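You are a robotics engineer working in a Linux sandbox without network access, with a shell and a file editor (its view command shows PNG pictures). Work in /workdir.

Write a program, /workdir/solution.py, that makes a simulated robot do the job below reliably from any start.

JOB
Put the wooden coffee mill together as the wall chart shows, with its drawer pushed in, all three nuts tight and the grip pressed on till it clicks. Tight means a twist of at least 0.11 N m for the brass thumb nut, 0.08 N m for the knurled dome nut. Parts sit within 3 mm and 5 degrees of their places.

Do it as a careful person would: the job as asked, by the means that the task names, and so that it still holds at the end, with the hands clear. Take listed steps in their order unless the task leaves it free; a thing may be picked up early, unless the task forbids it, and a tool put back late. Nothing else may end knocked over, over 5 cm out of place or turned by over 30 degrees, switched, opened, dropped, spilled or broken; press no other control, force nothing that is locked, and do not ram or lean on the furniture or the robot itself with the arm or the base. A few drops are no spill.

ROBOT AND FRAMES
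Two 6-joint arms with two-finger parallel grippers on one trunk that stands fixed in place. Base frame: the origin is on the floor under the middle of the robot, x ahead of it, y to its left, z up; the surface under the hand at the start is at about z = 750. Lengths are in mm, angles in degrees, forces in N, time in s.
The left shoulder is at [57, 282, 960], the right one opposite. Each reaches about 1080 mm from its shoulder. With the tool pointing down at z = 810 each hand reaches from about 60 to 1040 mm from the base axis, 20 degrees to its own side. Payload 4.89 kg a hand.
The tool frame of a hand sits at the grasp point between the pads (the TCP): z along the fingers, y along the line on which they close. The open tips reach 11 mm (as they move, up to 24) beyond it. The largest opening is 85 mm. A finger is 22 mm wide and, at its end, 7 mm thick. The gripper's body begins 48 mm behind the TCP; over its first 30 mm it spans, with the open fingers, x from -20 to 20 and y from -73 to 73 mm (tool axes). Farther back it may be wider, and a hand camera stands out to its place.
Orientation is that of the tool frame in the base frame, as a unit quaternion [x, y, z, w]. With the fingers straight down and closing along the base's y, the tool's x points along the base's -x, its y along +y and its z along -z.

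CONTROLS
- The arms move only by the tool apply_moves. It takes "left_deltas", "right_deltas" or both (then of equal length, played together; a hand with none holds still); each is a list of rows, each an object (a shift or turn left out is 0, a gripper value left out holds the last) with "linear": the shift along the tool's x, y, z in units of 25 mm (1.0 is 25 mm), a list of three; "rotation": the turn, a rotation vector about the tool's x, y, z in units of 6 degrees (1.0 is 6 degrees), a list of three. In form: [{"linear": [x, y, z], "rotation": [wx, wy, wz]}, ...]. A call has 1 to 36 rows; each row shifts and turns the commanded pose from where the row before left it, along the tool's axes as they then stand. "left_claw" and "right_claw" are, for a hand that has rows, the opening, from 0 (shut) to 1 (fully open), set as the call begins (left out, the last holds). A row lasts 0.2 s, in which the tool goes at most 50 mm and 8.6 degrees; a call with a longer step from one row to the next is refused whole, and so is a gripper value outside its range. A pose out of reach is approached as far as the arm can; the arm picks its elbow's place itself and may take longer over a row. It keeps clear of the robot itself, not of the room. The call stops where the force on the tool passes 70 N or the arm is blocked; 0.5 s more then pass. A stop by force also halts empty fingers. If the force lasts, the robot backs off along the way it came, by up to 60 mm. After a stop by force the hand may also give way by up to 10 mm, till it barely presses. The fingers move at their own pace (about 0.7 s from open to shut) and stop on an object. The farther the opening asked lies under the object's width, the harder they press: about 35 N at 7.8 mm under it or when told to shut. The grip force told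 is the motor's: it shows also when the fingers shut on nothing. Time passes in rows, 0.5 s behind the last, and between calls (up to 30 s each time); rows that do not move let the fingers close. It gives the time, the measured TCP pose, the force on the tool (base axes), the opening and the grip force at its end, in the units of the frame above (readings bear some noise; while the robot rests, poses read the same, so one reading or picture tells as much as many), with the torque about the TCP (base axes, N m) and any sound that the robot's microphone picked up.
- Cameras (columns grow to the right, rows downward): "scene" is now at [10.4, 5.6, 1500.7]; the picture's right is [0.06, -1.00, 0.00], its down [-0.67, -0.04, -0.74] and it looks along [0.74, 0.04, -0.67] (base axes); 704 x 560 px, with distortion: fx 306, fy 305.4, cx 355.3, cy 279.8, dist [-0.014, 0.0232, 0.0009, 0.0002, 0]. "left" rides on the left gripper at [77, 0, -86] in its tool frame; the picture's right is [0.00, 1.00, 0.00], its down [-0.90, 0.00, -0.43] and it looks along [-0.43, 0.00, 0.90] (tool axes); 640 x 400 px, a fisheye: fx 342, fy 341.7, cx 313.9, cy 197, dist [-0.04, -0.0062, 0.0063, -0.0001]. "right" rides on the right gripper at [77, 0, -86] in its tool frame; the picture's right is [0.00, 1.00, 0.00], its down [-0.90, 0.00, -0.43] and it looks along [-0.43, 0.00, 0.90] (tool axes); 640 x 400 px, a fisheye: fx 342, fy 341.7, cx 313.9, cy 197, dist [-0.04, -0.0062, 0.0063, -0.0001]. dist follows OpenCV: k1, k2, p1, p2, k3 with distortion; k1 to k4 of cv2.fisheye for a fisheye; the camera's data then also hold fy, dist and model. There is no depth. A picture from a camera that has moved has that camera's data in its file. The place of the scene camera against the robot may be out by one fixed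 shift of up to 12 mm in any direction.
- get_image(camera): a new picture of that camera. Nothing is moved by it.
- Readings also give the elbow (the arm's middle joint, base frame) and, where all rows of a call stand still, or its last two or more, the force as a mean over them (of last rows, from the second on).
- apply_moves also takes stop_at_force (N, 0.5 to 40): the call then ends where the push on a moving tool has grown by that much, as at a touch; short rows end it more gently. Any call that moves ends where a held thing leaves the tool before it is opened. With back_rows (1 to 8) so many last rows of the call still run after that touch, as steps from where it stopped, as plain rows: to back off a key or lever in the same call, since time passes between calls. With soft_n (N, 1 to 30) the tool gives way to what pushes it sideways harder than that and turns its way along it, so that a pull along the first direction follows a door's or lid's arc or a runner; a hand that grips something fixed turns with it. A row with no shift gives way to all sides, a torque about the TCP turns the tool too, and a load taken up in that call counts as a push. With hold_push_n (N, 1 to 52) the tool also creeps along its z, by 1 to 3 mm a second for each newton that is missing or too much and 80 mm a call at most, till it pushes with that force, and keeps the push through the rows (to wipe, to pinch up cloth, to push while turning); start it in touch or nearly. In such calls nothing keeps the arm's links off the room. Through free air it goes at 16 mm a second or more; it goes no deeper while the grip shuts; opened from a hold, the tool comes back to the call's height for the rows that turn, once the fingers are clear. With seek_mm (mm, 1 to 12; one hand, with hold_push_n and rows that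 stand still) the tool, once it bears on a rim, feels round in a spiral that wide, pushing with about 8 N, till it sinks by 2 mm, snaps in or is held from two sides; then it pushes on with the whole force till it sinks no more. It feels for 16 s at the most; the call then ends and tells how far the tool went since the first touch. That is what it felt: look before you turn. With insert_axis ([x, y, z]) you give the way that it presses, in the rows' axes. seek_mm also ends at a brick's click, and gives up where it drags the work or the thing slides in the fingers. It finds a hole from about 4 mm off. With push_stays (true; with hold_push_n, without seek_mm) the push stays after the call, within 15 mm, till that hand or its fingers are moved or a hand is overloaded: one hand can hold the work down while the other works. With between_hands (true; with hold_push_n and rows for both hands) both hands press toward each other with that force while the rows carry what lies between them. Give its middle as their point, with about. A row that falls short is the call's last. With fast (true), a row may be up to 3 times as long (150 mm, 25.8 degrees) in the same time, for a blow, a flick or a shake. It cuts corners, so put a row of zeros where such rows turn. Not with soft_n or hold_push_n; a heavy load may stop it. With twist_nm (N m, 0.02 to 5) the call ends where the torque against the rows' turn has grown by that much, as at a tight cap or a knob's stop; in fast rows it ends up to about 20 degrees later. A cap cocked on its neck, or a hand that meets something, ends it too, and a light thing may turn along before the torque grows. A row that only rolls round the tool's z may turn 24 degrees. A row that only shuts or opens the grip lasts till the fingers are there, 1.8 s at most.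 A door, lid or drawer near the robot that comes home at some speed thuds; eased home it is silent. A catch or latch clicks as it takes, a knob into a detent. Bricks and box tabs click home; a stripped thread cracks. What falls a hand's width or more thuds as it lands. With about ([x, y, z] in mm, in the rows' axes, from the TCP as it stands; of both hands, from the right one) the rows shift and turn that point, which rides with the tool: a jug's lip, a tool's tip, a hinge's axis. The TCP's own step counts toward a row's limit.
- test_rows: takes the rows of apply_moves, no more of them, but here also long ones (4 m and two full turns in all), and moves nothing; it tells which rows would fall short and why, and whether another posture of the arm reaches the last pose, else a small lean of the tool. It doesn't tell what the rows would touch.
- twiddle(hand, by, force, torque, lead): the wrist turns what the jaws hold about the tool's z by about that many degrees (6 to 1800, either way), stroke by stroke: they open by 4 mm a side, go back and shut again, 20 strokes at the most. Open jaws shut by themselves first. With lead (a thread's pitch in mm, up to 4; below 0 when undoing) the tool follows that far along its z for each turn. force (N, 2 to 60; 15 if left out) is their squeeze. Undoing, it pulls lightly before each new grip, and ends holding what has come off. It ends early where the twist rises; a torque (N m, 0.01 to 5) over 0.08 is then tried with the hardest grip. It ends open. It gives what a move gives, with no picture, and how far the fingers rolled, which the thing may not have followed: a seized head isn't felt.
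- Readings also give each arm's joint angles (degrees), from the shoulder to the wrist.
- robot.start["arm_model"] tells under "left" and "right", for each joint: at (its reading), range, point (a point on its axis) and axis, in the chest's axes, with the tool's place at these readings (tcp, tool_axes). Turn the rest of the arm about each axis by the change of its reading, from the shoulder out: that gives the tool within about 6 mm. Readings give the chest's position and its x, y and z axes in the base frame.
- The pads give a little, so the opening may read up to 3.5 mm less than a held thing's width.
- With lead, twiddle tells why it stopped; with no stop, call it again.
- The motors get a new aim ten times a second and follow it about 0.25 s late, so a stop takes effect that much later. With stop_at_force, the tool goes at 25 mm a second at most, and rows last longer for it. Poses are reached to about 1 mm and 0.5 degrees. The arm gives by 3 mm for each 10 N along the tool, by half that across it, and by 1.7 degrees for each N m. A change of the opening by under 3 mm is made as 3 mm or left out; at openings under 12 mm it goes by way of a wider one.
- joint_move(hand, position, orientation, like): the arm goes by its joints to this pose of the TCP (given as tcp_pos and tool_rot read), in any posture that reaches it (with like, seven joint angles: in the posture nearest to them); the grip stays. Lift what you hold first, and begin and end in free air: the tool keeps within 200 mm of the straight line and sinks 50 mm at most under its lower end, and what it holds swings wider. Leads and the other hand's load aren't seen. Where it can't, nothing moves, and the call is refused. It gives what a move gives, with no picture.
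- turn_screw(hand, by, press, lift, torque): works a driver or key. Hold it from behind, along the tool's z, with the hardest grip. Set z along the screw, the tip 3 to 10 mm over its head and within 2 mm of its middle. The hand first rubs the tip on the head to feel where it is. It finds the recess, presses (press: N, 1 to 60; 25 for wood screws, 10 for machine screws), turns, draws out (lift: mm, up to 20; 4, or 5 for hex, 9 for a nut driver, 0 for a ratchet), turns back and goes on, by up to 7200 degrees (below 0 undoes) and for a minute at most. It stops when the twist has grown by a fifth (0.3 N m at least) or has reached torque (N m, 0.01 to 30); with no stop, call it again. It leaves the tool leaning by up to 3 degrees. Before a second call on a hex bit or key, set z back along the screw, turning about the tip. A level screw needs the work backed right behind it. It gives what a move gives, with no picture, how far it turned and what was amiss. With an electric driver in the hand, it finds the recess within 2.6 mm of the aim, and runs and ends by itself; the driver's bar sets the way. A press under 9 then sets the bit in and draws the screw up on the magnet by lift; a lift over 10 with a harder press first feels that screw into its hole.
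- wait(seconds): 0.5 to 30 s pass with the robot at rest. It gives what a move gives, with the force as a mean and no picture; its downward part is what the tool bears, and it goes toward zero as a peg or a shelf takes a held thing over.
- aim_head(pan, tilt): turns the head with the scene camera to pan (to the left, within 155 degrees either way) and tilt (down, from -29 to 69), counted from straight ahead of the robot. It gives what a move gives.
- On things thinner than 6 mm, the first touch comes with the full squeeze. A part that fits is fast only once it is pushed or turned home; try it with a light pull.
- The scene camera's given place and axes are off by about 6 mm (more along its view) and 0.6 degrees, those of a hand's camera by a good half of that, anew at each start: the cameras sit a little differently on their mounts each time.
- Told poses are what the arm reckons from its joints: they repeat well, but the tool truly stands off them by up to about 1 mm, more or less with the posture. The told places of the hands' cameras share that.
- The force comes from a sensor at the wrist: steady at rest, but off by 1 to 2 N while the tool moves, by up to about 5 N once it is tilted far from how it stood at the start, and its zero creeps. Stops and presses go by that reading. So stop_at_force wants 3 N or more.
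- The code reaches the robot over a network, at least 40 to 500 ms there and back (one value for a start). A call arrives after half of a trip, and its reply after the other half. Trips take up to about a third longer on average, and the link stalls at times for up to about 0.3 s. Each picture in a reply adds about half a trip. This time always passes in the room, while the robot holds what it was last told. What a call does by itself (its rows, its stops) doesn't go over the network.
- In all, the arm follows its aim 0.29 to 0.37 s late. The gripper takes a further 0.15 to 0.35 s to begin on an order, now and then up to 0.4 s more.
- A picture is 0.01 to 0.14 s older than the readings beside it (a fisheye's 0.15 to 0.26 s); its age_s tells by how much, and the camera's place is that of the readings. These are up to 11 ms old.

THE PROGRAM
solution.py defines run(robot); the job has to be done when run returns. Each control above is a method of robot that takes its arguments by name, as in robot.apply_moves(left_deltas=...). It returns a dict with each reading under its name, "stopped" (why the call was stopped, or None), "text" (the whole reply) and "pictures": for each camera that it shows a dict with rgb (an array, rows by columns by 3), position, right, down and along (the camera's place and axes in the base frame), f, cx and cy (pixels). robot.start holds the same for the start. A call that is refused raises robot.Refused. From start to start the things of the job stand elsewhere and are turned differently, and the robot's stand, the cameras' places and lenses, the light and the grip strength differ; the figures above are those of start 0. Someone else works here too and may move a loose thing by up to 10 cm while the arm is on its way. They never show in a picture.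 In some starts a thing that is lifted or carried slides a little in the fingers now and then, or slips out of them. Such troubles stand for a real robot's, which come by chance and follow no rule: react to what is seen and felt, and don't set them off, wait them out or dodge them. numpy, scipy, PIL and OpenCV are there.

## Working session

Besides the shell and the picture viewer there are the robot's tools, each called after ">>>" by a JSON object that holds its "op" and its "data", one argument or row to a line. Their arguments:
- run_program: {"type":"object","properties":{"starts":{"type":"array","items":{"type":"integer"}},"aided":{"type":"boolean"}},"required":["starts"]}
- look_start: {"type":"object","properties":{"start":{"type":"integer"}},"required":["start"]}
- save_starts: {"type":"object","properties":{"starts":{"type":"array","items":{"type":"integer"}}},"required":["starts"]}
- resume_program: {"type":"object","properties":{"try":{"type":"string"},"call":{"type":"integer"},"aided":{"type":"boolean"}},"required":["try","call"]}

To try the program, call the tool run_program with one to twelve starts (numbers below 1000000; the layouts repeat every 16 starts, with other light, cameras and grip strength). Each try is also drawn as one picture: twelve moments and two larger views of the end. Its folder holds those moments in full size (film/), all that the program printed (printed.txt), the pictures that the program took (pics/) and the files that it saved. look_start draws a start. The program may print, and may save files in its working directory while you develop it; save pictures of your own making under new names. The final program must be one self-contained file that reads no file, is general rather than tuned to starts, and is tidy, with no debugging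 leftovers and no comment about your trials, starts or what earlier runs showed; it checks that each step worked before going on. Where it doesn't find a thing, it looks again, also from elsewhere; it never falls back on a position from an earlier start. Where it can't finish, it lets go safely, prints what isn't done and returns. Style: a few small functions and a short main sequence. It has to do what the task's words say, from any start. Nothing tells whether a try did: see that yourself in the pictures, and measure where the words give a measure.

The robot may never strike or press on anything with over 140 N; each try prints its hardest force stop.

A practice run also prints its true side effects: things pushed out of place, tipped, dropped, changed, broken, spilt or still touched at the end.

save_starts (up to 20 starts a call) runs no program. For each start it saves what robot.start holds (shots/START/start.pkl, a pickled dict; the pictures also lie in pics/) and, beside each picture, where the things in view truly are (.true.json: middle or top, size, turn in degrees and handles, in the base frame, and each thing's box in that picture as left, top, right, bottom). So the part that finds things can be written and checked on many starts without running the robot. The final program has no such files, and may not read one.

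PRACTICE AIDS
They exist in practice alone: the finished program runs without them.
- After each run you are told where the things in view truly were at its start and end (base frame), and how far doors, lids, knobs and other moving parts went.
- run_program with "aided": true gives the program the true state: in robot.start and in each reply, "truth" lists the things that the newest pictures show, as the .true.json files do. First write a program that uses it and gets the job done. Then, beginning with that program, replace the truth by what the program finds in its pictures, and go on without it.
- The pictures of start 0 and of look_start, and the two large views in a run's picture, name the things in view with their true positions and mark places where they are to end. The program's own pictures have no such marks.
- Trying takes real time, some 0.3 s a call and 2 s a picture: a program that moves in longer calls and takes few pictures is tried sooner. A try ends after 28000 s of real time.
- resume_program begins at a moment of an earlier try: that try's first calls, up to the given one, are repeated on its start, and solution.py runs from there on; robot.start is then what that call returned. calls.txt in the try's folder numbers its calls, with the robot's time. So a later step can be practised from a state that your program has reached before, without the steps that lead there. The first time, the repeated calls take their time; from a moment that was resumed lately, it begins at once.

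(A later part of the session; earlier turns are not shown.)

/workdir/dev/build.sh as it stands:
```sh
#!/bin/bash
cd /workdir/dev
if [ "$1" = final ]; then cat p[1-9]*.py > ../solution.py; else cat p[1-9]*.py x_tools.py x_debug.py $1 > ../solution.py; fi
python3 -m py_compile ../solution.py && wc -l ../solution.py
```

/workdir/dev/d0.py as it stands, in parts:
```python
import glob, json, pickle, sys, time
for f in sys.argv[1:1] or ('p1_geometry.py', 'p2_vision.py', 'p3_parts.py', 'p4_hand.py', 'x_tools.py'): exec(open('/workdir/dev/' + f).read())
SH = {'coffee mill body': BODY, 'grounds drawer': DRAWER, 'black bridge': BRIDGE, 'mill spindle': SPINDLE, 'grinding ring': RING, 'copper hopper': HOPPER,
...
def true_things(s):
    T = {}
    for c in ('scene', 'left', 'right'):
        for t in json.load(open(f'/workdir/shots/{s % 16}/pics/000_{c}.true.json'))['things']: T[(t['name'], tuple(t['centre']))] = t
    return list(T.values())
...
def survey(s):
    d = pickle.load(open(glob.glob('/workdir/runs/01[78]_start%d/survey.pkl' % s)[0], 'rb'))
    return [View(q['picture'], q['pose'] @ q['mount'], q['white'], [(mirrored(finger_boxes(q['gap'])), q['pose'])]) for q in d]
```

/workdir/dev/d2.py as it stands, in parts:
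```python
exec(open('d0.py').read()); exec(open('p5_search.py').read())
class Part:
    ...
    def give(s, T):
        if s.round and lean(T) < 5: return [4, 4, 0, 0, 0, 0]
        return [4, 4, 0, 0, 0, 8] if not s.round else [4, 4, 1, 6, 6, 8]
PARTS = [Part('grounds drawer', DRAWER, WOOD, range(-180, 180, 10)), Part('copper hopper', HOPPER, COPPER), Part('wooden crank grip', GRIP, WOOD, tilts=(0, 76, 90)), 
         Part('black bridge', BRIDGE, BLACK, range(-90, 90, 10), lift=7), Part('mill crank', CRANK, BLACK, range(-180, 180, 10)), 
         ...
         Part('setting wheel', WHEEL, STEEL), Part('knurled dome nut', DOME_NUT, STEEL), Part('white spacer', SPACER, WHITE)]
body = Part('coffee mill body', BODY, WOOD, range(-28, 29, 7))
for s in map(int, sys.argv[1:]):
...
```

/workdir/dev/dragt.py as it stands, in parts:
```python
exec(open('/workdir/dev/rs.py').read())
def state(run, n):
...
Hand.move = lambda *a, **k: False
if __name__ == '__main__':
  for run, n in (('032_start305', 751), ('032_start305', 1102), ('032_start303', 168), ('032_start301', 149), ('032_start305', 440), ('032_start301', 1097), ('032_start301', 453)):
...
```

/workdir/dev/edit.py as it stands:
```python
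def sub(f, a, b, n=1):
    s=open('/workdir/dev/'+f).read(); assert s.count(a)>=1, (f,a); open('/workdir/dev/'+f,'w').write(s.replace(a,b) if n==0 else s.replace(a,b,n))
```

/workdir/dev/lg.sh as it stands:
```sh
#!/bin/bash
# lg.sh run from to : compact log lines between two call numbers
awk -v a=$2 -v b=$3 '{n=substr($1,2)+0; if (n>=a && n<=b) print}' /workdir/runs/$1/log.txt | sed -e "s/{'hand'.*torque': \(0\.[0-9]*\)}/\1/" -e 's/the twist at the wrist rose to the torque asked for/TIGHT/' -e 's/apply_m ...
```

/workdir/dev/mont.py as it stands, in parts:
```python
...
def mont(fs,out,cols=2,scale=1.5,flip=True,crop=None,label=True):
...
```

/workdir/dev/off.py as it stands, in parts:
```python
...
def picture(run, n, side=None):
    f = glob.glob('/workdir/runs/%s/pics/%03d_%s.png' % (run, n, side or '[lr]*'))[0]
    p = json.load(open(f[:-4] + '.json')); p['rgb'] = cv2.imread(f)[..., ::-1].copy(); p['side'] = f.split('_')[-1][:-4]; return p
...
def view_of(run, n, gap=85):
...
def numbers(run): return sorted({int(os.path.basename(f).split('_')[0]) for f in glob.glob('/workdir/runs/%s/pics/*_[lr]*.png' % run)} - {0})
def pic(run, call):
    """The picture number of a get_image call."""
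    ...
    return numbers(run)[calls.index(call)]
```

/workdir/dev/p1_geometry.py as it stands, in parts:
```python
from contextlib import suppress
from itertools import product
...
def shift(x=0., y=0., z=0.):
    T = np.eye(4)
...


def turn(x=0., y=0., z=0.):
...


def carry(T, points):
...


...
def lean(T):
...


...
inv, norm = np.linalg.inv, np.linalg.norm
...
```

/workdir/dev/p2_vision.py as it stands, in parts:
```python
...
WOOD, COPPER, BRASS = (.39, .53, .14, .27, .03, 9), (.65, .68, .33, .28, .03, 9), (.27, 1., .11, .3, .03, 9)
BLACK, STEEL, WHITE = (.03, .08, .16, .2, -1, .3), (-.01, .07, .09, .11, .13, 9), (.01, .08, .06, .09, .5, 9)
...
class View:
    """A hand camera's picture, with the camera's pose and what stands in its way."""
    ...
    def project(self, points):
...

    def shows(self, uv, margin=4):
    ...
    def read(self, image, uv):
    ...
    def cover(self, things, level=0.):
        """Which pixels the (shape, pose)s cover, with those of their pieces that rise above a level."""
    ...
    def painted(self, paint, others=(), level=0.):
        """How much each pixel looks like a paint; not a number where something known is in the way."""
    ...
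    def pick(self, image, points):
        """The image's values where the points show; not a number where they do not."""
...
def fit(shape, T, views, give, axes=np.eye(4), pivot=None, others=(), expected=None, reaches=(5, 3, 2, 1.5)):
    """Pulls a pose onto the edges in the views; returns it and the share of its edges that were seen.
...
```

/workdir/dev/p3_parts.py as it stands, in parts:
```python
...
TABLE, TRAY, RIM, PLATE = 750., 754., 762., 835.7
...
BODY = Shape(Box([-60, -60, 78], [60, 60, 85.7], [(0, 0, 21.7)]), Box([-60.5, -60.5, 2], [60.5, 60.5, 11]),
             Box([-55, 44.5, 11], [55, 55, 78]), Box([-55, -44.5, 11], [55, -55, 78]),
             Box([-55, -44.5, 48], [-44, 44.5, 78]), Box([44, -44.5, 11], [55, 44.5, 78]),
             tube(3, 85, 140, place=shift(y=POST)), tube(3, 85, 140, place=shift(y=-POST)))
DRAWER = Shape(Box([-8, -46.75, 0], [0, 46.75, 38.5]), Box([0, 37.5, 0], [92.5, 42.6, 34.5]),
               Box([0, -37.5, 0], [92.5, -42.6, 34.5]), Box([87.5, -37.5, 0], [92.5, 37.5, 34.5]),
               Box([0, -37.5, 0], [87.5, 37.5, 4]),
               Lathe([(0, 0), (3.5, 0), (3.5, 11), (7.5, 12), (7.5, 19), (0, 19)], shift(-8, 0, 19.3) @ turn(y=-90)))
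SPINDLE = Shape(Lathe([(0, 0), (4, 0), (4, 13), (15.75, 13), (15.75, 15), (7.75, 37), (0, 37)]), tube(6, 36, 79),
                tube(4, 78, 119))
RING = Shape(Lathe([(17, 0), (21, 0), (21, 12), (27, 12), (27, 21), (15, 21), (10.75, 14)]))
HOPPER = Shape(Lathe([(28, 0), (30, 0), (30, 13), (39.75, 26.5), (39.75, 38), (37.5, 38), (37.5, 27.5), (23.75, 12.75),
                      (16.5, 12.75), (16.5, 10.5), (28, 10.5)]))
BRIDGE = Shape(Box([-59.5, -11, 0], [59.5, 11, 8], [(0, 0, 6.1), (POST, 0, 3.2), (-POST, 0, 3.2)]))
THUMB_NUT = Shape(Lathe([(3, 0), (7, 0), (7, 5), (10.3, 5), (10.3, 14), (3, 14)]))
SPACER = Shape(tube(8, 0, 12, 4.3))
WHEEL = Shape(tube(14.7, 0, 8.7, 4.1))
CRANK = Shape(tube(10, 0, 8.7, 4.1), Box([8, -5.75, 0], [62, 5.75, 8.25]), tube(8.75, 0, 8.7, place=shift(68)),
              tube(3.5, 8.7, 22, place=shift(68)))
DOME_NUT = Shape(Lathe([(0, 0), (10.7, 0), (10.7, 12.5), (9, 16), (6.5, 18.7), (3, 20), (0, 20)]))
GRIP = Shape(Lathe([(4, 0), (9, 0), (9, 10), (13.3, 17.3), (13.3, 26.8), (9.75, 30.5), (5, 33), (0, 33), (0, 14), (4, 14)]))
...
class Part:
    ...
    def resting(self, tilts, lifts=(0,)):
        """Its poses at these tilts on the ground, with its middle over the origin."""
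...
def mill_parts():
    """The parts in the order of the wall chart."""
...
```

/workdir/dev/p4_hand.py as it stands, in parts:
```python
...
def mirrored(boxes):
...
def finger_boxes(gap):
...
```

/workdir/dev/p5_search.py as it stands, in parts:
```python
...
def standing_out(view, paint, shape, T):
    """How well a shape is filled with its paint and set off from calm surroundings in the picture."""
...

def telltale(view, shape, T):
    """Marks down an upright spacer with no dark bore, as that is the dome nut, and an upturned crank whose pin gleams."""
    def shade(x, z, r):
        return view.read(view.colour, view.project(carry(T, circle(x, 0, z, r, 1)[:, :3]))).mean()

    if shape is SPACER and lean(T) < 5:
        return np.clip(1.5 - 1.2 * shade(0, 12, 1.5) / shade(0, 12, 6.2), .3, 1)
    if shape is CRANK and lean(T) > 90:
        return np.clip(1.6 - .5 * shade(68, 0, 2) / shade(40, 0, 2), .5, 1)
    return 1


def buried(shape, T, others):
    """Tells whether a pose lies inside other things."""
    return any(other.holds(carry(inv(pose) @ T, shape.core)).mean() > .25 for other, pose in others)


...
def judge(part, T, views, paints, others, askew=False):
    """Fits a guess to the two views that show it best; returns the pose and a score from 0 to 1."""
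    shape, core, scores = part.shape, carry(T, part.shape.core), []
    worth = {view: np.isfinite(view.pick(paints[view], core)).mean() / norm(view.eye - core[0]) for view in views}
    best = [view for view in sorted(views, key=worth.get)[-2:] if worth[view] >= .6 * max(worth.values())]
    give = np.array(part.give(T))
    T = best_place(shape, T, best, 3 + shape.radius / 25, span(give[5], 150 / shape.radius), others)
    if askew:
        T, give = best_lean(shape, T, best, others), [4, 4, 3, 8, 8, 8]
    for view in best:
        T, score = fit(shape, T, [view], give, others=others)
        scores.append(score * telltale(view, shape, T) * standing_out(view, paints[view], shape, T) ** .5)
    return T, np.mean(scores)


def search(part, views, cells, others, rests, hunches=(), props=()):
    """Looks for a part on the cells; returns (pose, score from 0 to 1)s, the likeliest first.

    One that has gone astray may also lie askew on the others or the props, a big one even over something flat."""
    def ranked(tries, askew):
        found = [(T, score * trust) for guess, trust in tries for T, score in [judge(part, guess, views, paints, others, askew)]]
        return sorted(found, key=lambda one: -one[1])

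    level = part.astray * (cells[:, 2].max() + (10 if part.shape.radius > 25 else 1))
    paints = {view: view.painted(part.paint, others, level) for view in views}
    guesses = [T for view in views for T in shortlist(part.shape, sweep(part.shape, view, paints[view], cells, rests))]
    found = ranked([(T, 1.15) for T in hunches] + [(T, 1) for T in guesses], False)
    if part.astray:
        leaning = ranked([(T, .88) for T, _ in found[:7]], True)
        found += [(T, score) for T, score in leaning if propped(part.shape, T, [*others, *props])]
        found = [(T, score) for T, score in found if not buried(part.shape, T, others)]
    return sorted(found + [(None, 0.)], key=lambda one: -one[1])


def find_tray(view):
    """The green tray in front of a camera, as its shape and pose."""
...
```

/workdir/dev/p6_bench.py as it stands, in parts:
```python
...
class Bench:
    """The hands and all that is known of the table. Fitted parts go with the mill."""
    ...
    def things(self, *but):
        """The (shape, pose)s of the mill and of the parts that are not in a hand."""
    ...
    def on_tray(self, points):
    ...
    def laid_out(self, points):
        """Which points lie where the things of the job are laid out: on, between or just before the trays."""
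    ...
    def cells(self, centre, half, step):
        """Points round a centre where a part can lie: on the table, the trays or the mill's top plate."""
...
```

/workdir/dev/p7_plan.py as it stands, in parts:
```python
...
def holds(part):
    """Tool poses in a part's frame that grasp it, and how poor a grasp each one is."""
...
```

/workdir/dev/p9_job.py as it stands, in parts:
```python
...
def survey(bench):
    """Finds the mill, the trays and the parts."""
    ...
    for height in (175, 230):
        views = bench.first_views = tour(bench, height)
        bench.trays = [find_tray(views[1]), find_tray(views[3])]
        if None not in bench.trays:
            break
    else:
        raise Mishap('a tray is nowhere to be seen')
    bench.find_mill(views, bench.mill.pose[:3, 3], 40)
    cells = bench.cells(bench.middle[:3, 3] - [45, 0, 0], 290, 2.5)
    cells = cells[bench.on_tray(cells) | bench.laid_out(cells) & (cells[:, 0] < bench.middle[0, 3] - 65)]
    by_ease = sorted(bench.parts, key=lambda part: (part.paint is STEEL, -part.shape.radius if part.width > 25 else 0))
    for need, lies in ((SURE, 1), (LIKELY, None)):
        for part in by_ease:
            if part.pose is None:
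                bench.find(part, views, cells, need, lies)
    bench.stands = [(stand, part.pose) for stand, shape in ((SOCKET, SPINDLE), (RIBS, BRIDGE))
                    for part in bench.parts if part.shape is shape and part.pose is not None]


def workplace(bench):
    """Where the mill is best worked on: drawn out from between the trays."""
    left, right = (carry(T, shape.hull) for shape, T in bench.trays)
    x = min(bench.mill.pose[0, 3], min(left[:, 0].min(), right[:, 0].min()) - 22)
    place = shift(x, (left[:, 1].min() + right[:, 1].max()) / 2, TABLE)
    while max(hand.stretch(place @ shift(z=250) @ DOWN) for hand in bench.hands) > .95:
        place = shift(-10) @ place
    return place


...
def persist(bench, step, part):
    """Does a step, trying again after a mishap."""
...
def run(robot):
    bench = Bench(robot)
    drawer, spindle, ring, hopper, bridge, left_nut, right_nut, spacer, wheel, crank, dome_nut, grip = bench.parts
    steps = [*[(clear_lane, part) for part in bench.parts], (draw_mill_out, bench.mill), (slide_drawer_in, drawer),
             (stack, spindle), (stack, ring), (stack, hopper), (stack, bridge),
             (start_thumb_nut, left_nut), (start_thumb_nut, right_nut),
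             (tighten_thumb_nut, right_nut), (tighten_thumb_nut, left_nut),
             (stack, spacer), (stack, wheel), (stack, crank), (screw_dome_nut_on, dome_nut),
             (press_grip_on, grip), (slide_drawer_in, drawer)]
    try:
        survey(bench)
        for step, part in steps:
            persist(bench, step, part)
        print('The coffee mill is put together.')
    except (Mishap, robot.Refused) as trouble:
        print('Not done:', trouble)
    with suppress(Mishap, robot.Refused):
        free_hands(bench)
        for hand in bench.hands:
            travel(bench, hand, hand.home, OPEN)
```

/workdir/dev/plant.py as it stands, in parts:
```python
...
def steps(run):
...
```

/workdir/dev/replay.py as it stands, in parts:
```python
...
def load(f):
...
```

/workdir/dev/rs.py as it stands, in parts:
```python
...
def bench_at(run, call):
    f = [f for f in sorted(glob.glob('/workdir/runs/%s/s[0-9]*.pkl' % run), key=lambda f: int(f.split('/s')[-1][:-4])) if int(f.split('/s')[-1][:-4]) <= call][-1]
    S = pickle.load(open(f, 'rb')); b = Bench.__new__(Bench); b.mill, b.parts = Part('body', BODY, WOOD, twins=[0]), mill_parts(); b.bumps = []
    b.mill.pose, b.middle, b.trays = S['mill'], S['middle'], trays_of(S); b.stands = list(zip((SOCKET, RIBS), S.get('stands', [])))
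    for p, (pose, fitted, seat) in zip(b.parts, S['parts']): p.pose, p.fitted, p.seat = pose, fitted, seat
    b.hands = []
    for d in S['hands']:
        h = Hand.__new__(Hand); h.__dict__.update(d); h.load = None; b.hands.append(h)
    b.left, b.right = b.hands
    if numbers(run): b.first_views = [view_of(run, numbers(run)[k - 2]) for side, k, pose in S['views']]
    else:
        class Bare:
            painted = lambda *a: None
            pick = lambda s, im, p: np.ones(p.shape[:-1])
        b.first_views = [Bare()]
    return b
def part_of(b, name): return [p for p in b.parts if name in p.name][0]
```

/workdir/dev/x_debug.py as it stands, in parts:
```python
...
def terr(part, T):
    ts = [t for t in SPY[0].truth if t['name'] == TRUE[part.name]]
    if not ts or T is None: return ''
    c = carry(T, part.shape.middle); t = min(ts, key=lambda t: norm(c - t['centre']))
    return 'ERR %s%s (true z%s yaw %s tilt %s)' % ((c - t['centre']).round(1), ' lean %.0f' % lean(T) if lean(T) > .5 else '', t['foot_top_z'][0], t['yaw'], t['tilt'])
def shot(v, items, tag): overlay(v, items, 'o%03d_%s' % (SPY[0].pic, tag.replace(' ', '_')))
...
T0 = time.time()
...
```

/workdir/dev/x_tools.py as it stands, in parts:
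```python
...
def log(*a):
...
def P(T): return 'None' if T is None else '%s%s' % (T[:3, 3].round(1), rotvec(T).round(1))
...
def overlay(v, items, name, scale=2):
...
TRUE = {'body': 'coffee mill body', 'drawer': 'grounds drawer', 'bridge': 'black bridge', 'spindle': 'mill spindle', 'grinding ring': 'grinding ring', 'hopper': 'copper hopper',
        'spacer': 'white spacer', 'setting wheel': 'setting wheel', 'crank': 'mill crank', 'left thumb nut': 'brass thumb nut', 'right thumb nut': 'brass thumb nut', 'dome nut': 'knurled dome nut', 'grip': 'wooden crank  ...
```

```bash
cd /workdir/dev; cat > svt.py <<'EOF'
"""svt.py out pattern... : replays the survey's part finding."""
exec(open('/workdir/dev/rs.py').read())
import multiprocessing
def true_things(s):
    T = {}
    for c in ('scene', 'left', 'right'):
        for t in json.load(open(f'/workdir/shots/{s % 16}/pics/000_{c}.true.json'))['things']: T[(t['name'], tuple(t['centre']))] = t
    return list(T.values())
def tour_views(run):
    f = '/workdir/runs/%s/survey.pkl' % run
    if os.path.exists(f): return [View(q['picture'], q['pose'] @ q['mount'], q['white'], [(mirrored(finger_boxes(q['gap'])), q['pose'])]) for q in pickle.load(open(f, 'rb'))][2:6]
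    ns = numbers(run); sides = [picture(run, n)['side'][0] for n in ns[:9]]; k = ''.join(sides).index('llrr', 2)
    return [view_of(run, n) for n in ns[k:k + 4]]
def bench_of(run):
    s = int(run.split('start')[1]); TT = true_things(s); V = tour_views(run)
    b = Bench.__new__(Bench); b.mill, b.parts = Part('body', BODY, WOOD, twins=[0]), mill_parts(); b.bumps, b.stands = [], []
    t = [t for t in TT if t['name'] == 'coffee mill body'][0]; b.mill.pose = shift(*t['centre'][:2], TABLE) @ turn(z=t['yaw'] + 90); b.middle = shift(*b.mill.pose[:3, 3])
    b.first_views = V; b.trays = [find_tray(V[1]), find_tray(V[3])]
    return b, V, TT
FOUND = []; _search = search
def search(*a, **k): r = _search(*a, **k); FOUND.append(r); return r
def err(part, T, TT): return min(norm(carry(T, part.shape.middle) - t['centre']) for t in TT if t['name'] == TRUE[part.name])
def one(run):
    b, V, TT = bench_of(run); rec = {}; _find = b.find; t0 = time.time()
    def find(part, *a, **k):
        FOUND.clear(); r = _find(part, *a, **k); c = [(s, err(part, T, TT)) for F in FOUND for T, s in F if T is not None]
        good, bad = max([s for s, e in c if e < 7] + [0]), max([s for s, e in c if e > 15] + [0])
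        rec[part] = (good, max(bad, rec.get(part, (0, 0))[1])); return r
    b.find = find; find_parts(b, V)
    out = []
    for p in b.parts:
        good, bad = rec[p]; state = 'NONE' if p.pose is None else 'BAD' if err(p, p.pose, TT) > 7 else ''
        if state or good - bad < .12 or good < .36: out.append('%s%s %.2f/%.2f' % (state and state + ' ', p.name.split()[-2 if 'nut' in p.name else -1], good, bad))
    return '%s %s | mean %.3f/%.3f %.0fs' % (run, ', '.join(out), *np.mean(list(rec.values()), 0), time.time() - t0)
if __name__ == '__main__':
    cv2.setNumThreads(1)
    runs = [os.path.basename(d) for p in sys.argv[2:] for d in sorted(glob.glob('/workdir/runs/' + p)) if os.path.exists(d + '/survey.pkl') or os.path.exists(d + '/pics')]
    with multiprocessing.Pool(2) as pool, open(sys.argv[1], 'w') as o:
        for r in pool.imap(one, runs): print(r, file=o, flush=True)
EOF
cat > /tmp/e3.py <<'EOF'
exec(open('/workdir/dev/edit.py').read())
s = open('/workdir/dev/p9_job.py').read()
a, b = s.index('    cells = bench.cells(bench.middle[:3, 3] - [45'), s.index('def workplace')
body = s[a:b]
s = s[:a] + '    find_parts(bench, views)\n\n\ndef find_parts(bench, views):\n    """The plainest parts come first, since what is known is masked out for the others."""\n' + body + s[b:]
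open('/workdir/dev/p9_job.py', 'w').write(s)
EOF
python3 /tmp/e3.py; cd /tmp; time python3 /workdir/dev/svt.py /tmp/sv0.txt '01[78]*' '033*'; cat /tmp/sv0.txt
```

```text
Still running in the background as job /tmp/bash_jobs.1000/eb51411df1be (pid 3304).
```

```bash
cat /tmp/sv0.txt; ls /tmp/bash_jobs.1000/eb51411df1be; cat /tmp/bash_jobs.1000/eb51411df1be/stderr; pgrep -af svt.py
```

```text
017_start16 spindle 0.39/0.28, BAD bridge 0.64/0.20, dome 0.56/0.47, grip 0.44/0.38 | mean 0.540/0.207 89s
017_start17 BAD dome 0.43/0.45 | mean 0.532/0.223 44s
017_start18 grip 0.41/0.39 | mean 0.543/0.196 42s
017_start19 BAD bridge 0.58/0.21 | mean 0.591/0.214 45s
017_start20  | mean 0.618/0.204 49s
017_start21 BAD bridge 0.53/0.24 | mean 0.573/0.239 42s
017_start22 BAD bridge 0.59/0.25 | mean 0.575/0.204 44s
017_start23 BAD bridge 0.47/0.23 | mean 0.497/0.179 51s
017_start24 spindle 0.36/0.33, BAD bridge 0.64/0.23 | mean 0.541/0.234 81s
017_start25 BAD bridge 0.60/0.22 | mean 0.560/0.217 44s
017_start26 BAD bridge 0.66/0.20, grip 0.44/0.41 | mean 0.580/0.209 42s
017_start27 BAD bridge 0.62/0.21 | mean 0.564/0.214 57s
018_start28 BAD bridge 0.58/0.20 | mean 0.557/0.190 43s
018_start29 BAD bridge 0.62/0.21 | mean 0.565/0.210 44s
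018_start30  | mean 0.566/0.208 47s
018_start31  | mean 0.581/0.214 45s
033_start128 grip 0.51/0.41 | mean 0.552/0.191 43s
033_start129 dome 0.46/0.38 | mean 0.486/0.219 119s
033_start130 spindle 0.40/0.31, grip 0.43/0.40 | mean 0.552/0.218 86s
033_start131 BAD bridge 0.64/0.21 | mean 0.604/0.218 39s
033_start132 grip 0.44/0.40 | mean 0.553/0.197 43s
033_start133 BAD bridge 0.55/0.22, crank 0.45/0.34 | mean 0.515/0.231 41s
033_start134 dome 0.46/0.34, grip 0.49/0.38 | mean 0.544/0.227 97s
033_start135 BAD bridge 0.55/0.23, dome 0.36/0.29 | mean 0.525/0.189 68s
033_start136 BAD bridge 0.66/0.19, dome 0.53/0.45 | mean 0.576/0.217 42s
033_start137  | mean 0.567/0.220 43s
pid
rc
stderr
stdout
waiter

real	12m16.055s
user	24m5.899s
sys	0m2.748s
```

```bash
cd /tmp; cat > s1.py <<'EOF'
__name__ = 'x'
exec(open('/workdir/dev/svt.py').read())
cv2.setNumThreads(1)
def true_pose(t, s):
    n, c = t['name'], t['centre']
    if n == 'wooden crank grip' and t['tilt'] > 20: return shift(*c) @ turn(z=t['yaw']) @ turn(y=t['tilt']) @ shift(z=-16.5)
    return shift(c[0], c[1], t['foot_top_z'][0]) @ turn(z=t['yaw'] + (90 if n in ('coffee mill body', 'grounds drawer') else 0)) @ shift(-s.middle[0], -s.middle[1], 0)
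tiles = []
for run, name in (('017_start17', 'dome'), ('033_start129', 'dome'), ('017_start16', 'dome'), ('033_start136', 'dome'), ('033_start130', 'grip'), ('017_start24', 'spindle')):
    b, V, TT = bench_of(run); T0 = list(TT); part = part_of(b, name)
    for p in b.parts:
        t = [t for t in T0 if t['name'] == TRUE[p.name]][0]; T0.remove(t)
        if p is not part and (name == 'dome' or name == 'spindle' and p.paint is not STEEL): p.pose = true_pose(t, p.shape)
    cells = b.cells(b.middle[:3, 3] - [45, 0, 0], 290, 2.5); cells = cells[b.on_tray(cells) | b.laid_out(cells) & (cells[:, 0] < b.middle[0, 3] - 65)]
    FOUND.clear(); b.find(part, V, cells, .25, 1); F = [(T, s) for T, s in FOUND[0] if T is not None]
    for T, s in [x for x in F if err(part, x[0], TT) < 7][:1] + [x for x in F if err(part, x[0], TT) > 15][:1]:
        others = b.things(part); paints = {v: v.painted(part.paint, others) for v in V}; core = carry(T, part.shape.core)
        worth = {view: np.isfinite(view.pick(paints[view], core)).mean() / norm(view.eye - core[0]) for view in V}
        best = [view for view in sorted(V, key=worth.get)[-2:] if worth[view] >= .6 * max(worth.values())]; out = []
        for v in best:
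            T2, sc = fit(part.shape, T, [v], part.give(T), others=others); out.append('v%d fit %.2f out %.2f' % (V.index(v), sc, standing_out(v, paints[v], part.shape, T2)))
        u = v.project(carry(T2, part.shape.middle)).round().astype(int); overlay(v, [(part.shape, T2)], '/tmp/ov', 4); im = cv2.copyMakeBorder(cv2.imread('/tmp/ov.jpg'), 140, 140, 140, 140, 0)
        tiles.append(im[4 * u[1]:4 * u[1] + 280, 4 * u[0]:4 * u[0] + 280])
        print(run, name, '%.2f' % s, 'err %.0f' % err(part, T, TT), P(T), out)
sys.path.insert(0, '/workdir/dev'); from mont import mont
mont(tiles, '/tmp/m.png', 6, 1, flip=False)
EOF
time python3 s1.py
```

```text
017_start17 dome 0.43 err 1 [ 823.6 -280.4  754. ][0. 0. 0.] ['v3 fit 0.64 out 0.49']
017_start17 dome 0.43 err 361 [746.9  73.3 750. ][0. 0. 0.] ['v0 fit 0.71 out 0.38', 'v1 fit 0.64 out 0.41']
033_start129 dome 0.46 err 3 [ 819.6 -281.1  754. ][0. 0. 0.] ['v3 fit 0.70 out 0.44']
033_start129 dome 0.39 err 363 [745.   74.8 750. ][0. 0. 0.] ['v0 fit 0.58 out 0.31', 'v1 fit 0.66 out 0.43']
017_start16 dome 0.56 err 1 [ 765.5 -109.7  754. ][0. 0. 0.] ['v3 fit 0.73 out 0.57']
017_start16 dome 0.48 err 513 [882.2 390.2 754. ][0. 0. 0.] ['v1 fit 0.62 out 0.58']
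033_start136 dome 0.53 err 2 [ 816.8 -208.4  754. ][0. 0. 0.] ['v3 fit 0.69 out 0.64']
033_start136 dome 0.43 err 364 [745.2 147.7 750. ][0. 0. 0.] ['v0 fit 0.63 out 0.45', 'v1 fit 0.74 out 0.51']
033_start130 grip 0.43 err 2 [ 739.1 -162.8  768.9][ 114.9   32.6 -104.5] ['v3 fit 0.54 out 0.51']
033_start130 grip 0.40 err 428 [788.6 234.1 765.7][-68.4  62.6  76.2] ['v0 fit 0.61 out 0.59', 'v1 fit 0.42 out 0.67']
017_start24 spindle 0.35 err 1 [ 876.1 -215.6  754. ][0. 0. 0.] ['v2 fit 0.63 out 0.32', 'v3 fit 0.64 out 0.29']
017_start24 spindle 0.26 err 509 [757.9 279.4 754. ][0. 0. 0.] ['v0 fit 0.44 out 0.50', 'v1 fit 0.34 out 0.33']
real	0m20.303s
user	0m20.072s
sys	0m0.863s
```

View /tmp/m.png

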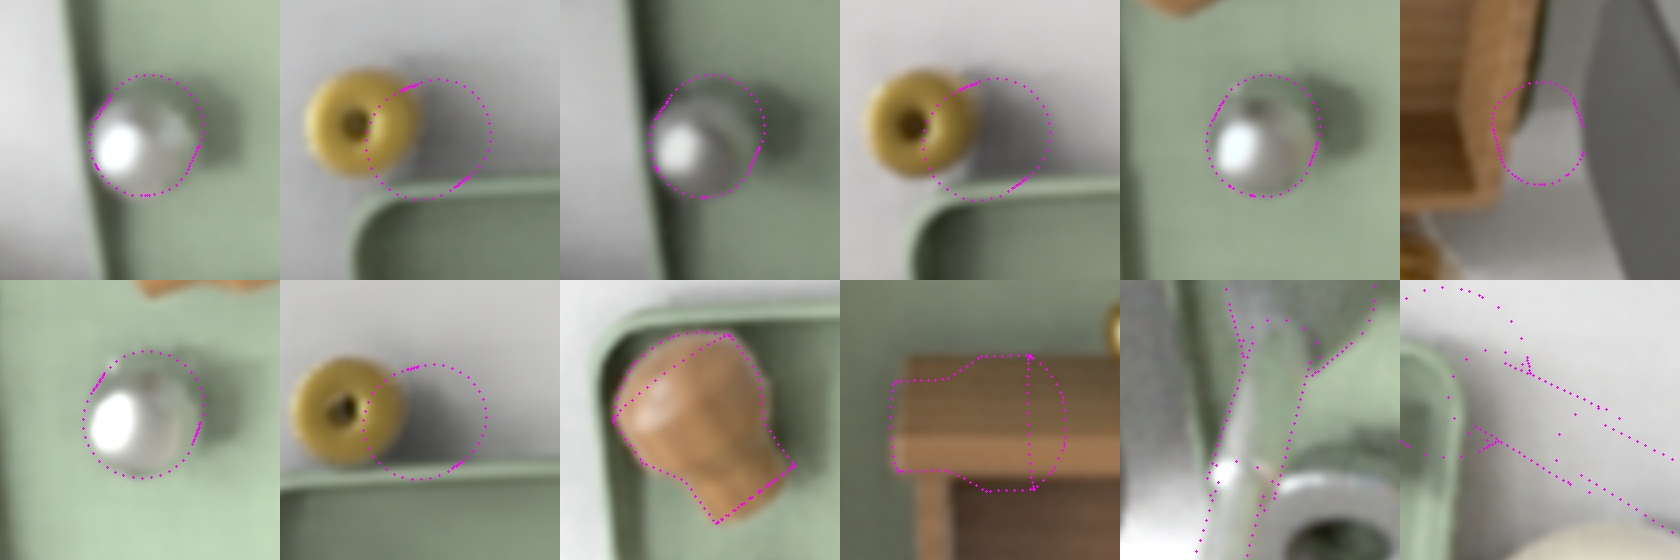

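```bash
cd /tmp; cat > s2.py <<'EOF'
src = open('/tmp/s1.py').read(); exec(src[:src.index('tiles = []')])
def gleam(view, shape, T, paint):
    size = int(view.focal[0] * 16 / norm(view.eye - T[:3, 3])) | 1
    peaks = cv2.morphologyEx(view.tone[..., 2], cv2.MORPH_TOPHAT, cv2.getStructuringElement(cv2.MORPH_ELLIPSE, (size, size)))
    inside = cv2.erode(view.cover([(shape, T)]), np.ones((5, 5))) > 0
    return np.nanmax(np.nan_to_num(peaks * paint)[inside]), np.max(peaks[inside])
def go(run):
    b, V, TT = bench_of(run); T0 = list(TT); part = part_of(b, 'dome')
    for p in b.parts:
        t = [t for t in T0 if t['name'] == TRUE[p.name]][0]; T0.remove(t)
        if p is not part: p.pose = true_pose(t, p.shape)
    cells = b.cells(b.middle[:3, 3] - [45, 0, 0], 290, 2.5); cells = cells[b.on_tray(cells) | b.laid_out(cells) & (cells[:, 0] < b.middle[0, 3] - 65)]
    FOUND.clear(); b.find(part, V, cells, .25, 1); F = [(T, s) for T, s in FOUND[0] if T is not None]; res = run
    for T, s in [x for x in F if err(part, x[0], TT) < 7][:1] + [x for x in F if err(part, x[0], TT) > 15][:1]:
        others = b.things(part); paints = {v: v.painted(part.paint, others) for v in V}; core = carry(T, part.shape.core)
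        worth = {view: np.isfinite(view.pick(paints[view], core)).mean() / norm(view.eye - core[0]) for view in V}
        best = [view for view in sorted(V, key=worth.get)[-2:] if worth[view] >= .6 * max(worth.values())]
        res += ' | %.2f %s bur %.2f ' % (s, 'ok ' if err(part, T, TT) < 7 else 'bad', max(o.holds(carry(inv(pose) @ T, part.shape.core)).mean() for o, pose in others)) + ' '.join('%.2f/%.2f' % gleam(v, part.shape, fit(part.shape, T, [v], part.give(T), others=others)[0], paints[v]) for v in best)
    return res
runs = [os.path.basename(d) for p in ('01[78]*', '033*') for d in sorted(glob.glob('/workdir/runs/' + p)) if os.path.exists(d + '/survey.pkl') or os.path.exists(d + '/pics')]
with multiprocessing.Pool(2) as pool:
    for r in pool.imap(go, runs): print(r)
EOF
sed -i "s/^__name__ = 'x'/_n, __name__ = __name__, 'x'/; s/^cv2.setNumThreads(1)/cv2.setNumThreads(1); __name__ = _n/" s1.py; time python3 s2.py
```

```text
017_start16 | 0.56 ok  bur 0.00 0.34/0.48 | 0.48 bad bur 0.00 0.11/0.11
017_start17 | 0.43 ok  bur 0.00 0.39/0.50 | 0.43 bad bur 0.12 0.04/0.17 0.18/0.24
017_start18 | 0.47 ok  bur 0.00 0.29/0.34 0.33/0.42 | 0.32 bad bur 0.00 0.03/0.07
017_start19 | 0.58 ok  bur 0.00 0.47/0.48 | 0.35 bad bur 0.12 0.05/0.08 0.00/0.06
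017_start20 | 0.53 ok  bur 0.00 0.51/0.53 | 0.20 bad bur 0.00 0.15/0.16 0.05/0.06
017_start21 | 0.58 ok  bur 0.00 0.26/0.38 0.32/0.46 | 0.37 bad bur 0.17 0.03/0.14 0.01/0.17
017_start22 | 0.61 ok  bur 0.00 0.47/0.52 0.44/0.50 | 0.41 bad bur 0.03 0.03/0.35 0.02/0.38
017_start23 | 0.42 ok  bur 0.00 0.53/0.54 | 0.23 bad bur 0.00 0.45/0.46 0.01/0.08
017_start24 | 0.58 ok  bur 0.00 0.37/0.47 | 0.43 bad bur 0.05 0.03/0.04 0.02/0.04
017_start25 | 0.51 ok  bur 0.00 0.36/0.51 | 0.30 bad bur 0.12 0.04/0.09 0.01/0.03
017_start26 | 0.56 ok  bur 0.00 0.40/0.52 0.38/0.50 | 0.19 bad bur 0.00 0.04/0.05
017_start27 | 0.63 ok  bur 0.00 0.36/0.37 0.36/0.38 | 0.27 bad bur 0.10 0.08/0.12 0.04/0.05
018_start28 | 0.52 ok  bur 0.00 0.34/0.48 | 0.25 bad bur 0.00 0.23/0.23
018_start29 | 0.49 ok  bur 0.00 0.36/0.53 | 0.27 bad bur 0.00 0.03/0.17 0.05/0.17
018_start30 | 0.51 ok  bur 0.00 0.44/0.45 | 0.26 bad bur 0.00 0.03/0.04
018_start31 | 0.55 ok  bur 0.00 0.37/0.42 0.52/0.53 | 0.29 bad bur 0.00 0.01/0.07 0.01/0.08
033_start128 | 0.57 ok  bur 0.00 0.45/0.46 | 0.24 bad bur 0.00 0.14/0.16 0.11/0.12
033_start129 | 0.46 ok  bur 0.00 0.50/0.51 | 0.39 bad bur 0.10 0.05/0.18 0.28/0.35
033_start130 | 0.55 ok  bur 0.00 0.36/0.43 0.41/0.51 | 0.22 bad bur 0.00 0.07/0.07 0.03/0.03
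033_start131 | 0.57 ok  bur 0.00 0.29/0.37 | 0.40 bad bur 0.00 0.01/0.05 0.02/0.02
033_start132 | 0.47 ok  bur 0.00 0.40/0.49 | 0.17 bad bur 0.00 0.02/0.02 0.03/0.03
033_start133 | 0.45 ok  bur 0.00 0.36/0.38 0.37/0.39 | 0.42 bad bur 0.20 0.02/0.05 0.03/0.08
033_start134 | 0.46 ok  bur 0.00 0.42/0.46 | 0.35 bad bur 0.10 0.07/0.44 0.09/0.37
033_start135 | 0.27 ok  bur 0.00 0.43/0.46 | 0.29 bad bur 0.00 0.19/0.19 0.16/0.16
033_start136 | 0.53 ok  bur 0.00 0.47/0.52 | 0.43 bad bur 0.03 0.02/0.07 0.02/0.16
033_start137 | 0.52 ok  bur 0.00 0.42/0.48 | 0.30 bad bur 0.38 0.01/0.08 0.01/0.05
real	0m30.690s
user	0m58.871s
sys	0m1.709s
```

```bash
cd /workdir/dev; cat > /tmp/e4.py <<'EOF'
exec(open('/workdir/dev/edit.py').read())
sub('p5_search.py', '''def telltale(view, shape, T):
    """Marks down an upright spacer with no dark bore, as that is the dome nut, and an upturned crank whose pin gleams."""
''', '''def telltale(view, paint, shape, T):
    """Marks down look-alikes: a dome nut with no gleam, an upright spacer with no dark bore, an upturned crank's pin that shows."""
''')
sub('p5_search.py', '''    if shape is SPACER and lean(T) < 5:''', '''    if shape is DOME_NUT:
        size = int(view.focal[0] * 16 / norm(view.eye - T[:3, 3])) | 1
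        gleam = cv2.morphologyEx(view.tone[..., 2], cv2.MORPH_TOPHAT, np.ones((size, size))) * np.nan_to_num(paint)
        return min(.6 + 1.6 * np.max(gleam * cv2.erode(view.cover([(shape, T)]), np.ones((5, 5)))), 1.15)
    if shape is SPACER and lean(T) < 5:''')
sub('p5_search.py', 'telltale(view, shape, T) *', 'telltale(view, paints[view], shape, T) *')
sub('p5_search.py', '''        found = [(T, score) for T, score in found if not buried(part.shape, T, others)]
''', '''    found = [(T, score) for T, score in found if not buried(part.shape, T, others)]
''')
sub('p5_search.py', 'shape.core)).mean() > .25', 'shape.core)).mean() > .15')
sub('p9_job.py', '''    by_ease = sorted(bench.parts, key=lambda part: (part.paint is STEEL, -part.shape.radius if part.width > 25 else 0))
''', '''    by_ease = [HOPPER, DRAWER, GRIP, BRIDGE, THUMB_NUT, SPACER, CRANK, RING, WHEEL, SPINDLE, DOME_NUT]
''')
sub('p9_job.py', 'for part in by_ease:', 'for part in sorted(bench.parts, key=lambda part: by_ease.index(part.shape)):')
sub('svt.py', "err(p, p.pose, TT) > 7", "err(p, p.pose, TT) > 11")
EOF
python3 /tmp/e4.py; cd /tmp; cat > s3.py <<'EOF'
exec(open('/workdir/dev/rs.py').read())
_t = telltale; G = []
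def telltale(*a): G.append(_t(*a)); return G[-1]
for d in sorted(glob.glob('/workdir/runs/033*')):
    run = os.path.basename(d)
    for l in open(d + '/log.txt'):
        if 'find dome nut' in l and int(l.split()[0][1:]) > 40:
            n = int(l.split()[0][1:]); b = bench_at(run, n); part = part_of(b, 'dome'); v = view_of(run, pic(run, n), 30.4); G.clear()
            F = search(part, [v], b.cells(carry(part.pose, part.shape.middle), 8, 1.5), b.things(part), part.resting(part.lies), [part.pose])
            print(run, n, l.split('need')[1][:32], [round(float(s), 2) for T, s in F[:3]], 'lean %.0f' % lean(F[0][0]), np.round(G[:3], 2).tolist())
EOF
python3 s3.py; cd /workdir/dev; grep -h -A12 MISHAP ../runs/033_start135/log.txt | cut -c1-175 | sed 's/  */ /g' | grep -v ' mill True' | head -42
```

```text
033_start128 342  0.25 [0.61, 0.53, 0.46, 0.29] [ [0.66, 0.53, 0.49] lean 0 [1.15, 1.15, 1.15]
033_start130 324  0.25 [0.58, 0.53, 0.47, 0.42] [ [0.67, 0.58, 0.58] lean 0 [1.15, 1.15, 1.15]
033_start131 346  0.25 [0.63, 0.54, 0.42, 0.36] [ [0.7, 0.61, 0.49] lean 0 [1.15, 1.15, 1.15]
033_start132 307  0.25 [0.46, 0.4, 0.36, 0.28] [  [0.55, 0.48, 0.44] lean 0 [1.15, 1.15, 1.15]
033_start133 337  0.25 [0.55, 0.48, 0.37, 0.34] [ [0.64, 0.57, 0.46] lean 0 [1.15, 1.15, 1.15]
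033_start134 340  0.25 [0.52, 0.45, 0.27, 0.22] [ [0.6, 0.54, 0.34] lean 0 [1.15, 1.15, 1.15]
033_start135 414  0.25 [0.49, 0.42, 0.39, 0.37] [ [0.56, 0.5, 0.44] lean 0 [1.15, 1.15, 1.15]
033_start135 418  0.25 [0.57, 0.5, 0.49, 0.36] [  [0.58, 0.56, 0.42] lean 92 [1.15, 1.15, 1.15]
033_start136 332  0.25 [0.47, 0.4, 0.37, 0.3] [ 8 [0.61, 0.53, 0.42] lean 0 [1.15, 1.15, 1.15]
033_start137 320  0.25 [0.54, 0.47, 0.3, 0.27] [  [0.62, 0.42, 0.35] lean 0 [1.15, 1.15, 1.15]
#137 t290 MISHAP the bridge slipped out of the fingers | last fit 0.63
#145 t304 find bridge True need 0.4 [0.15, 0.14, 0.13, 0.11] [793.3 86. 761. ][0. 0. 0.2] ERR [-0.7 -1. 0. ] (true z761.0 yaw 0.0 tilt 0)
#145 t304 plan bridge left 7.3 [793. 86. 788.] y0 t0 tips [ 0. -0. 3.2]
#148 t322 find bridge True need 0.25 [0.65, 0.57, 0.53, 0.53] [792.8 87.4 761. ][ 0. 0. -0.5] ERR [-1.2 0.4 0. ] (true z761.0 yaw 0.0 tilt 0)
#148 t322 plan bridge left 6.0 [793. 87. 787.] y-1 t0 tips [ 0. -0. 2.]
#154 t334 load bridge True [0.72, 0.69] shift [-0.7 -0.4 0.9] turn [-0. -0.7 -0.3] gap 22.0 ERR [-0.1 -0.6 -0.5] lean 1 (true z943.0 yaw -89.0 tilt 1)
#156 t336 load bridge True [0.75, 0.62] shift [-0.1 -0. 0.4] turn [ 0. 0.1 -0. ] gap 22.0 ERR [-0.5 -0.3 -0.8] (true z933.0 yaw -90.0 tilt 0)
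#158 t340 load bridge True [0.72, 0.59] shift [ 0. 0.2 -1. ] turn [ 0. 0.4 -0. ] gap 22.0 ERR [ 0.1 -0.7 -0.2] (true z898.0 yaw -90.0 tilt 0)
#160 t343 apply_moves {'stop_at_force': 4} [685.7 -27.1 917.5] F [ 0.9 -0.1 -0.3] | stopped in row 5 (left hand): touch
#162 t346 apply_moves {'stop_at_force': 4} [686.4 -28. 916.9] F [ 0.2 0.5 -0.7] | stopped in row 6 (left hand): touch
--
#198 t401 MISHAP the left thumb nut slipped out of the fingers | last fit 0.62
#200 t404 apply_moves {} [685.5 21.3 958.3] F [ 0.1 0.4 -0.8] | heard: thud
#202 t406 seated left thumb nut False False 0.30 [-0.1 0.1 3.8][1. 0.8 0. ] ERR [-44.7 -24.3 129. ] (true z746.0 yaw 1.0 tilt 90)
#208 t418 find left thumb nut True need 0.4 [0.0] [727.8 37.1 760.1][-65.6 70. 67.5] ERR [-0.7 0.1 0.3] lean 89 (true z746.0 yaw 1.0 tilt 90)
#208 t418 plan left thumb nut left inf
#208 t418 plan left thumb nut left inf
#208 t418 plan left thumb nut right inf
#208 t418 DRAG left thumb nut [727.8 37.1 760.1][-65.6 70. 67.5]
#211 t436 apply_moves {'stop_at_force': 4} [728.9 50.9 794. ] F [ 0.3 -0.2 0.7] | stopped in row 10 (left hand): touch
#213 t444 dragged [802.8 37.1 760.1][-65.6 70. 67.5]
#213 t444 MISHAP there was no way to take the left thumb nut where it lay | last fit 0.56
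#217 t449 STRAY left mill tray [794.0, 147.0, 756.0] -> [795.0, 149.0, 756.0]
#221 t457 find left thumb nut True need 0.4 [0.0] [735.7 36.6 760.1][-67.3 67.8 70.1] ERR [-1.2 0.6 0.3] lean 88 (true z746.0 yaw -1.0 tilt 90)
#221 t457 plan left thumb nut left 66.7 [736. 58. 783.] y90 t-43 tips [-4.5 0. 5.5]
#224 t466 find left thumb nut True need 0.25 [0.61, 0.51, 0.47, 0.44] [736.2 35.5 760.2][-67.7 67.8 70.3] ERR [-0.8 -0.5 0.4] lean 88 (true z746.0 yaw -1.0 tilt 90)
#224 t466 plan left thumb nut left 30.1 [736. 61. 780.] y90 t-53 tips [-5.1 0. 6.4]
#230 t481 load left thumb nut True [0.68, 0.61] shift [-0.3 0. 0.1] turn [-0. 1. 0.] gap 19.2 ERR [ 0.2 -0.7 0.6] lean 58 (true z757.0 yaw -159.0 tilt 59)
#231 t484 apply_moves {'stop_at_force': 4} [600.4 202.3 787.1] F [0.7 1.2 0.9] | stopped in row 7 (left hand): touch
#233 t487 aside [600. 202. 823.] y-120 t-22
#233 t487 plan left thumb nut left 5.1 [597. 195. 779.] y-120 t-32 tips [1.4 0. 6.6]
#237 t490 find left thumb nut True need 0.25 [0.61, 0.53, 0.52, 0.5] [605.9 212. 756.2][ 61.8 37.5 -105.5] ERR [ 0. 0.6 -0.4] lean 61 (true z745.0 yaw -160.0 tilt 60)
#237 t490 plan left thumb nut left 5.6 [598. 197. 780.] y-118 t-26 tips [1.8 0. 6.9]
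#243 t502 load left thumb nut True [0.71, 0.46] shift [-0.4 0. -0.2] turn [ 0. 0.1 -0. ] gap 19.6 ERR [ 1. -0.2 -0.2] (true z938.0 yaw -65.0 tilt 2)
```

```bash
cd /workdir/dev; ./lg.sh 033_start135 408 432 165 | grep -v ' mill True'; cd /tmp; timeout 570 python3 /workdir/dev/svt.py /tmp/sv1.txt '033*' '017_start1*' '017_start24' '017_start26'; cat /tmp/sv1.txt
```

```text
#408 t1049 {saf: 4} [710.3 -36. 931.2] F [ 0.5 -1.4 0.8] | row 17 (right hand): touch
#408 t1049 lower True [710. -36. 931.] y-14 t-0 off [ 0.2 0. -0.2] F [ 0.5 -1.4 0.8]
#411 t1052 seated crank True True 0.46 [0.4 0.7 3.8][ 1.2 -0.2 -1. ] ERR [-1.8 -0.2 3. ] (true z895.0 yaw -15.0 tilt 8)
#411 t1052 STEP screw_dome_nut_on dome nut wall 1845
#411 t1052 plan dome nut right 34.3 [ 760. -265. 787.] y6 t-34 tips [-2.2 0.6 0.7]
#414 t1056 find dome nut True need 0.25 [0.49, 0.42, 0.39, 0.37] [ 755.3 -270.1 754. ][0. 0. 0.] ERR [0.4 1.9 0. ] (true z754.0 yaw -6.0 tilt 0)
#414 t1056 plan dome nut right 2.4 [ 755. -270. 781.] y90 t0 tips [0. 0. 3.]
#418 t1063 find dome nut True need 0.25 [0.57, 0.5, 0.49, 0.36] [ 754.4 -271.6 754. ][0. 0. 0.] ERR [-0.6 0.4 0. ] (true z754.0 yaw -6.0 tilt 0)
#418 t1063 plan dome nut right 2.1 [ 754. -272. 781.] y90 t0 tips [0. 0. 3.]
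#424 t1075 load dome nut True [0.72, 0.68] shift [-0. -0.3 -0.3] turn [ 0. 0.1 -0. ] gap 22.0 ERR [0. 0.5 0.2] (true z946.0 yaw -50.0 tilt 0)
#426 t1077 load dome nut True [0.73, 0.67] shift [-0. 0. -0.] turn [ 0. 0.1 -0. ] gap 22.0 ERR [-0.3 -0.1 0.6] (true z932.0 yaw -50.0 tilt 0)
#428 t1079 load dome nut True [0.74, 0.66] shift [ 0.1 -0. -0.1] turn [ 0. 0.1 -0. ] gap 22.0 ERR [ 0.1 -0.1 0.8] (true z930.0 yaw -50.0 tilt 0)
#431 t1084 {saf: 4} [680.7 -23.4 950.3] F [ 0.7 -1.7 -0.3] | row 5 (right hand): touch
033_start128  | mean 0.559/0.158 32s
033_start129 dome 0.53/0.43 | mean 0.492/0.190 97s
033_start130 spindle 0.40/0.31 | mean 0.559/0.182 71s
033_start131  | mean 0.608/0.160 33s
033_start132  | mean 0.558/0.179 36s
033_start133 crank 0.45/0.34 | mean 0.520/0.170 35s
033_start134  | mean 0.549/0.199 90s
033_start135  | mean 0.529/0.157 63s
033_start136  | mean 0.583/0.170 39s
033_start137  | mean 0.573/0.182 40s
017_start16 spindle 0.39/0.28 | mean 0.548/0.173 84s
017_start17  | mean 0.538/0.181 40s
017_start18  | mean 0.549/0.153 38s
017_start19  | mean 0.598/0.170 41s
017_start24 spindle 0.36/0.33 | mean 0.548/0.185 77s
017_start26  | mean 0.587/0.171 38s
```

```bash
cd /workdir/dev; cat > /tmp/e5.py <<'EOF'
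exec(open('/workdir/dev/edit.py').read())
sub('p1_geometry.py', 'from contextlib import suppress', '''"""Puts the wooden coffee mill together in the order of its wall chart.

Things are found by fitting their outlines to the pictures of the hand cameras. Each step is checked by sight, touch
or sound, and after a mishap the part is looked for anew and the step is tried again. The main sequence is in run().
"""
from contextlib import suppress''')
sub('p9_job.py', '''        for step, part in steps:
            persist(bench, step, part)
        print('The coffee mill is put together.')
    except (Mishap, robot.Refused) as trouble:
        print('Not done:', trouble)
''', '''        while steps:
            persist(bench, *steps[0])
            del steps[0]
        print('The coffee mill is put together.')
    except (Mishap, robot.Refused) as trouble:
        undone = dict.fromkeys(part.name for step, part in steps if step not in (clear_lane, draw_mill_out))
        print(f'Stopped: {trouble}. Not done:', ', '.join(undone))
''')
EOF
python3 /tmp/e5.py; ./build.sh; cd /tmp; timeout 280 python3 /workdir/dev/mock.py 1 2>&1 | tail -8; cd /workdir/dev; ./build.sh final; awk 'length > 130' ../solution.py | wc -l; python3 -m pyflakes ../solution.py 2>&1 | head; cp ../solution.py old/final_b.py
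```

```text
1663 ../solution.py
        put [731. -31. 922.] y45 t0
   crank            right cost 5.4 [ 864. -164.  780.] y-90 t0 tips [24.   0.   2.1] rel [  24. -110.]
        put [755. -37. 931.] y-15 t0
   dome nut         right cost 5.1 [ 823. -274.  781.] y90 t0 tips [-5.8  1.3  3. ] rel [ -17. -250.]
   grip             right cost 1.7 [ 653. -266.  787.] y45 t0 tips [-0.   0.  12.9] rel [-187. -236.]
        put [731. -99. 950.] y45 t0
The coffee mill is put together.
   sim 496 cpu 23 mem 210
1552 ../solution.py
4
python3.13: No module named pyflakes
```

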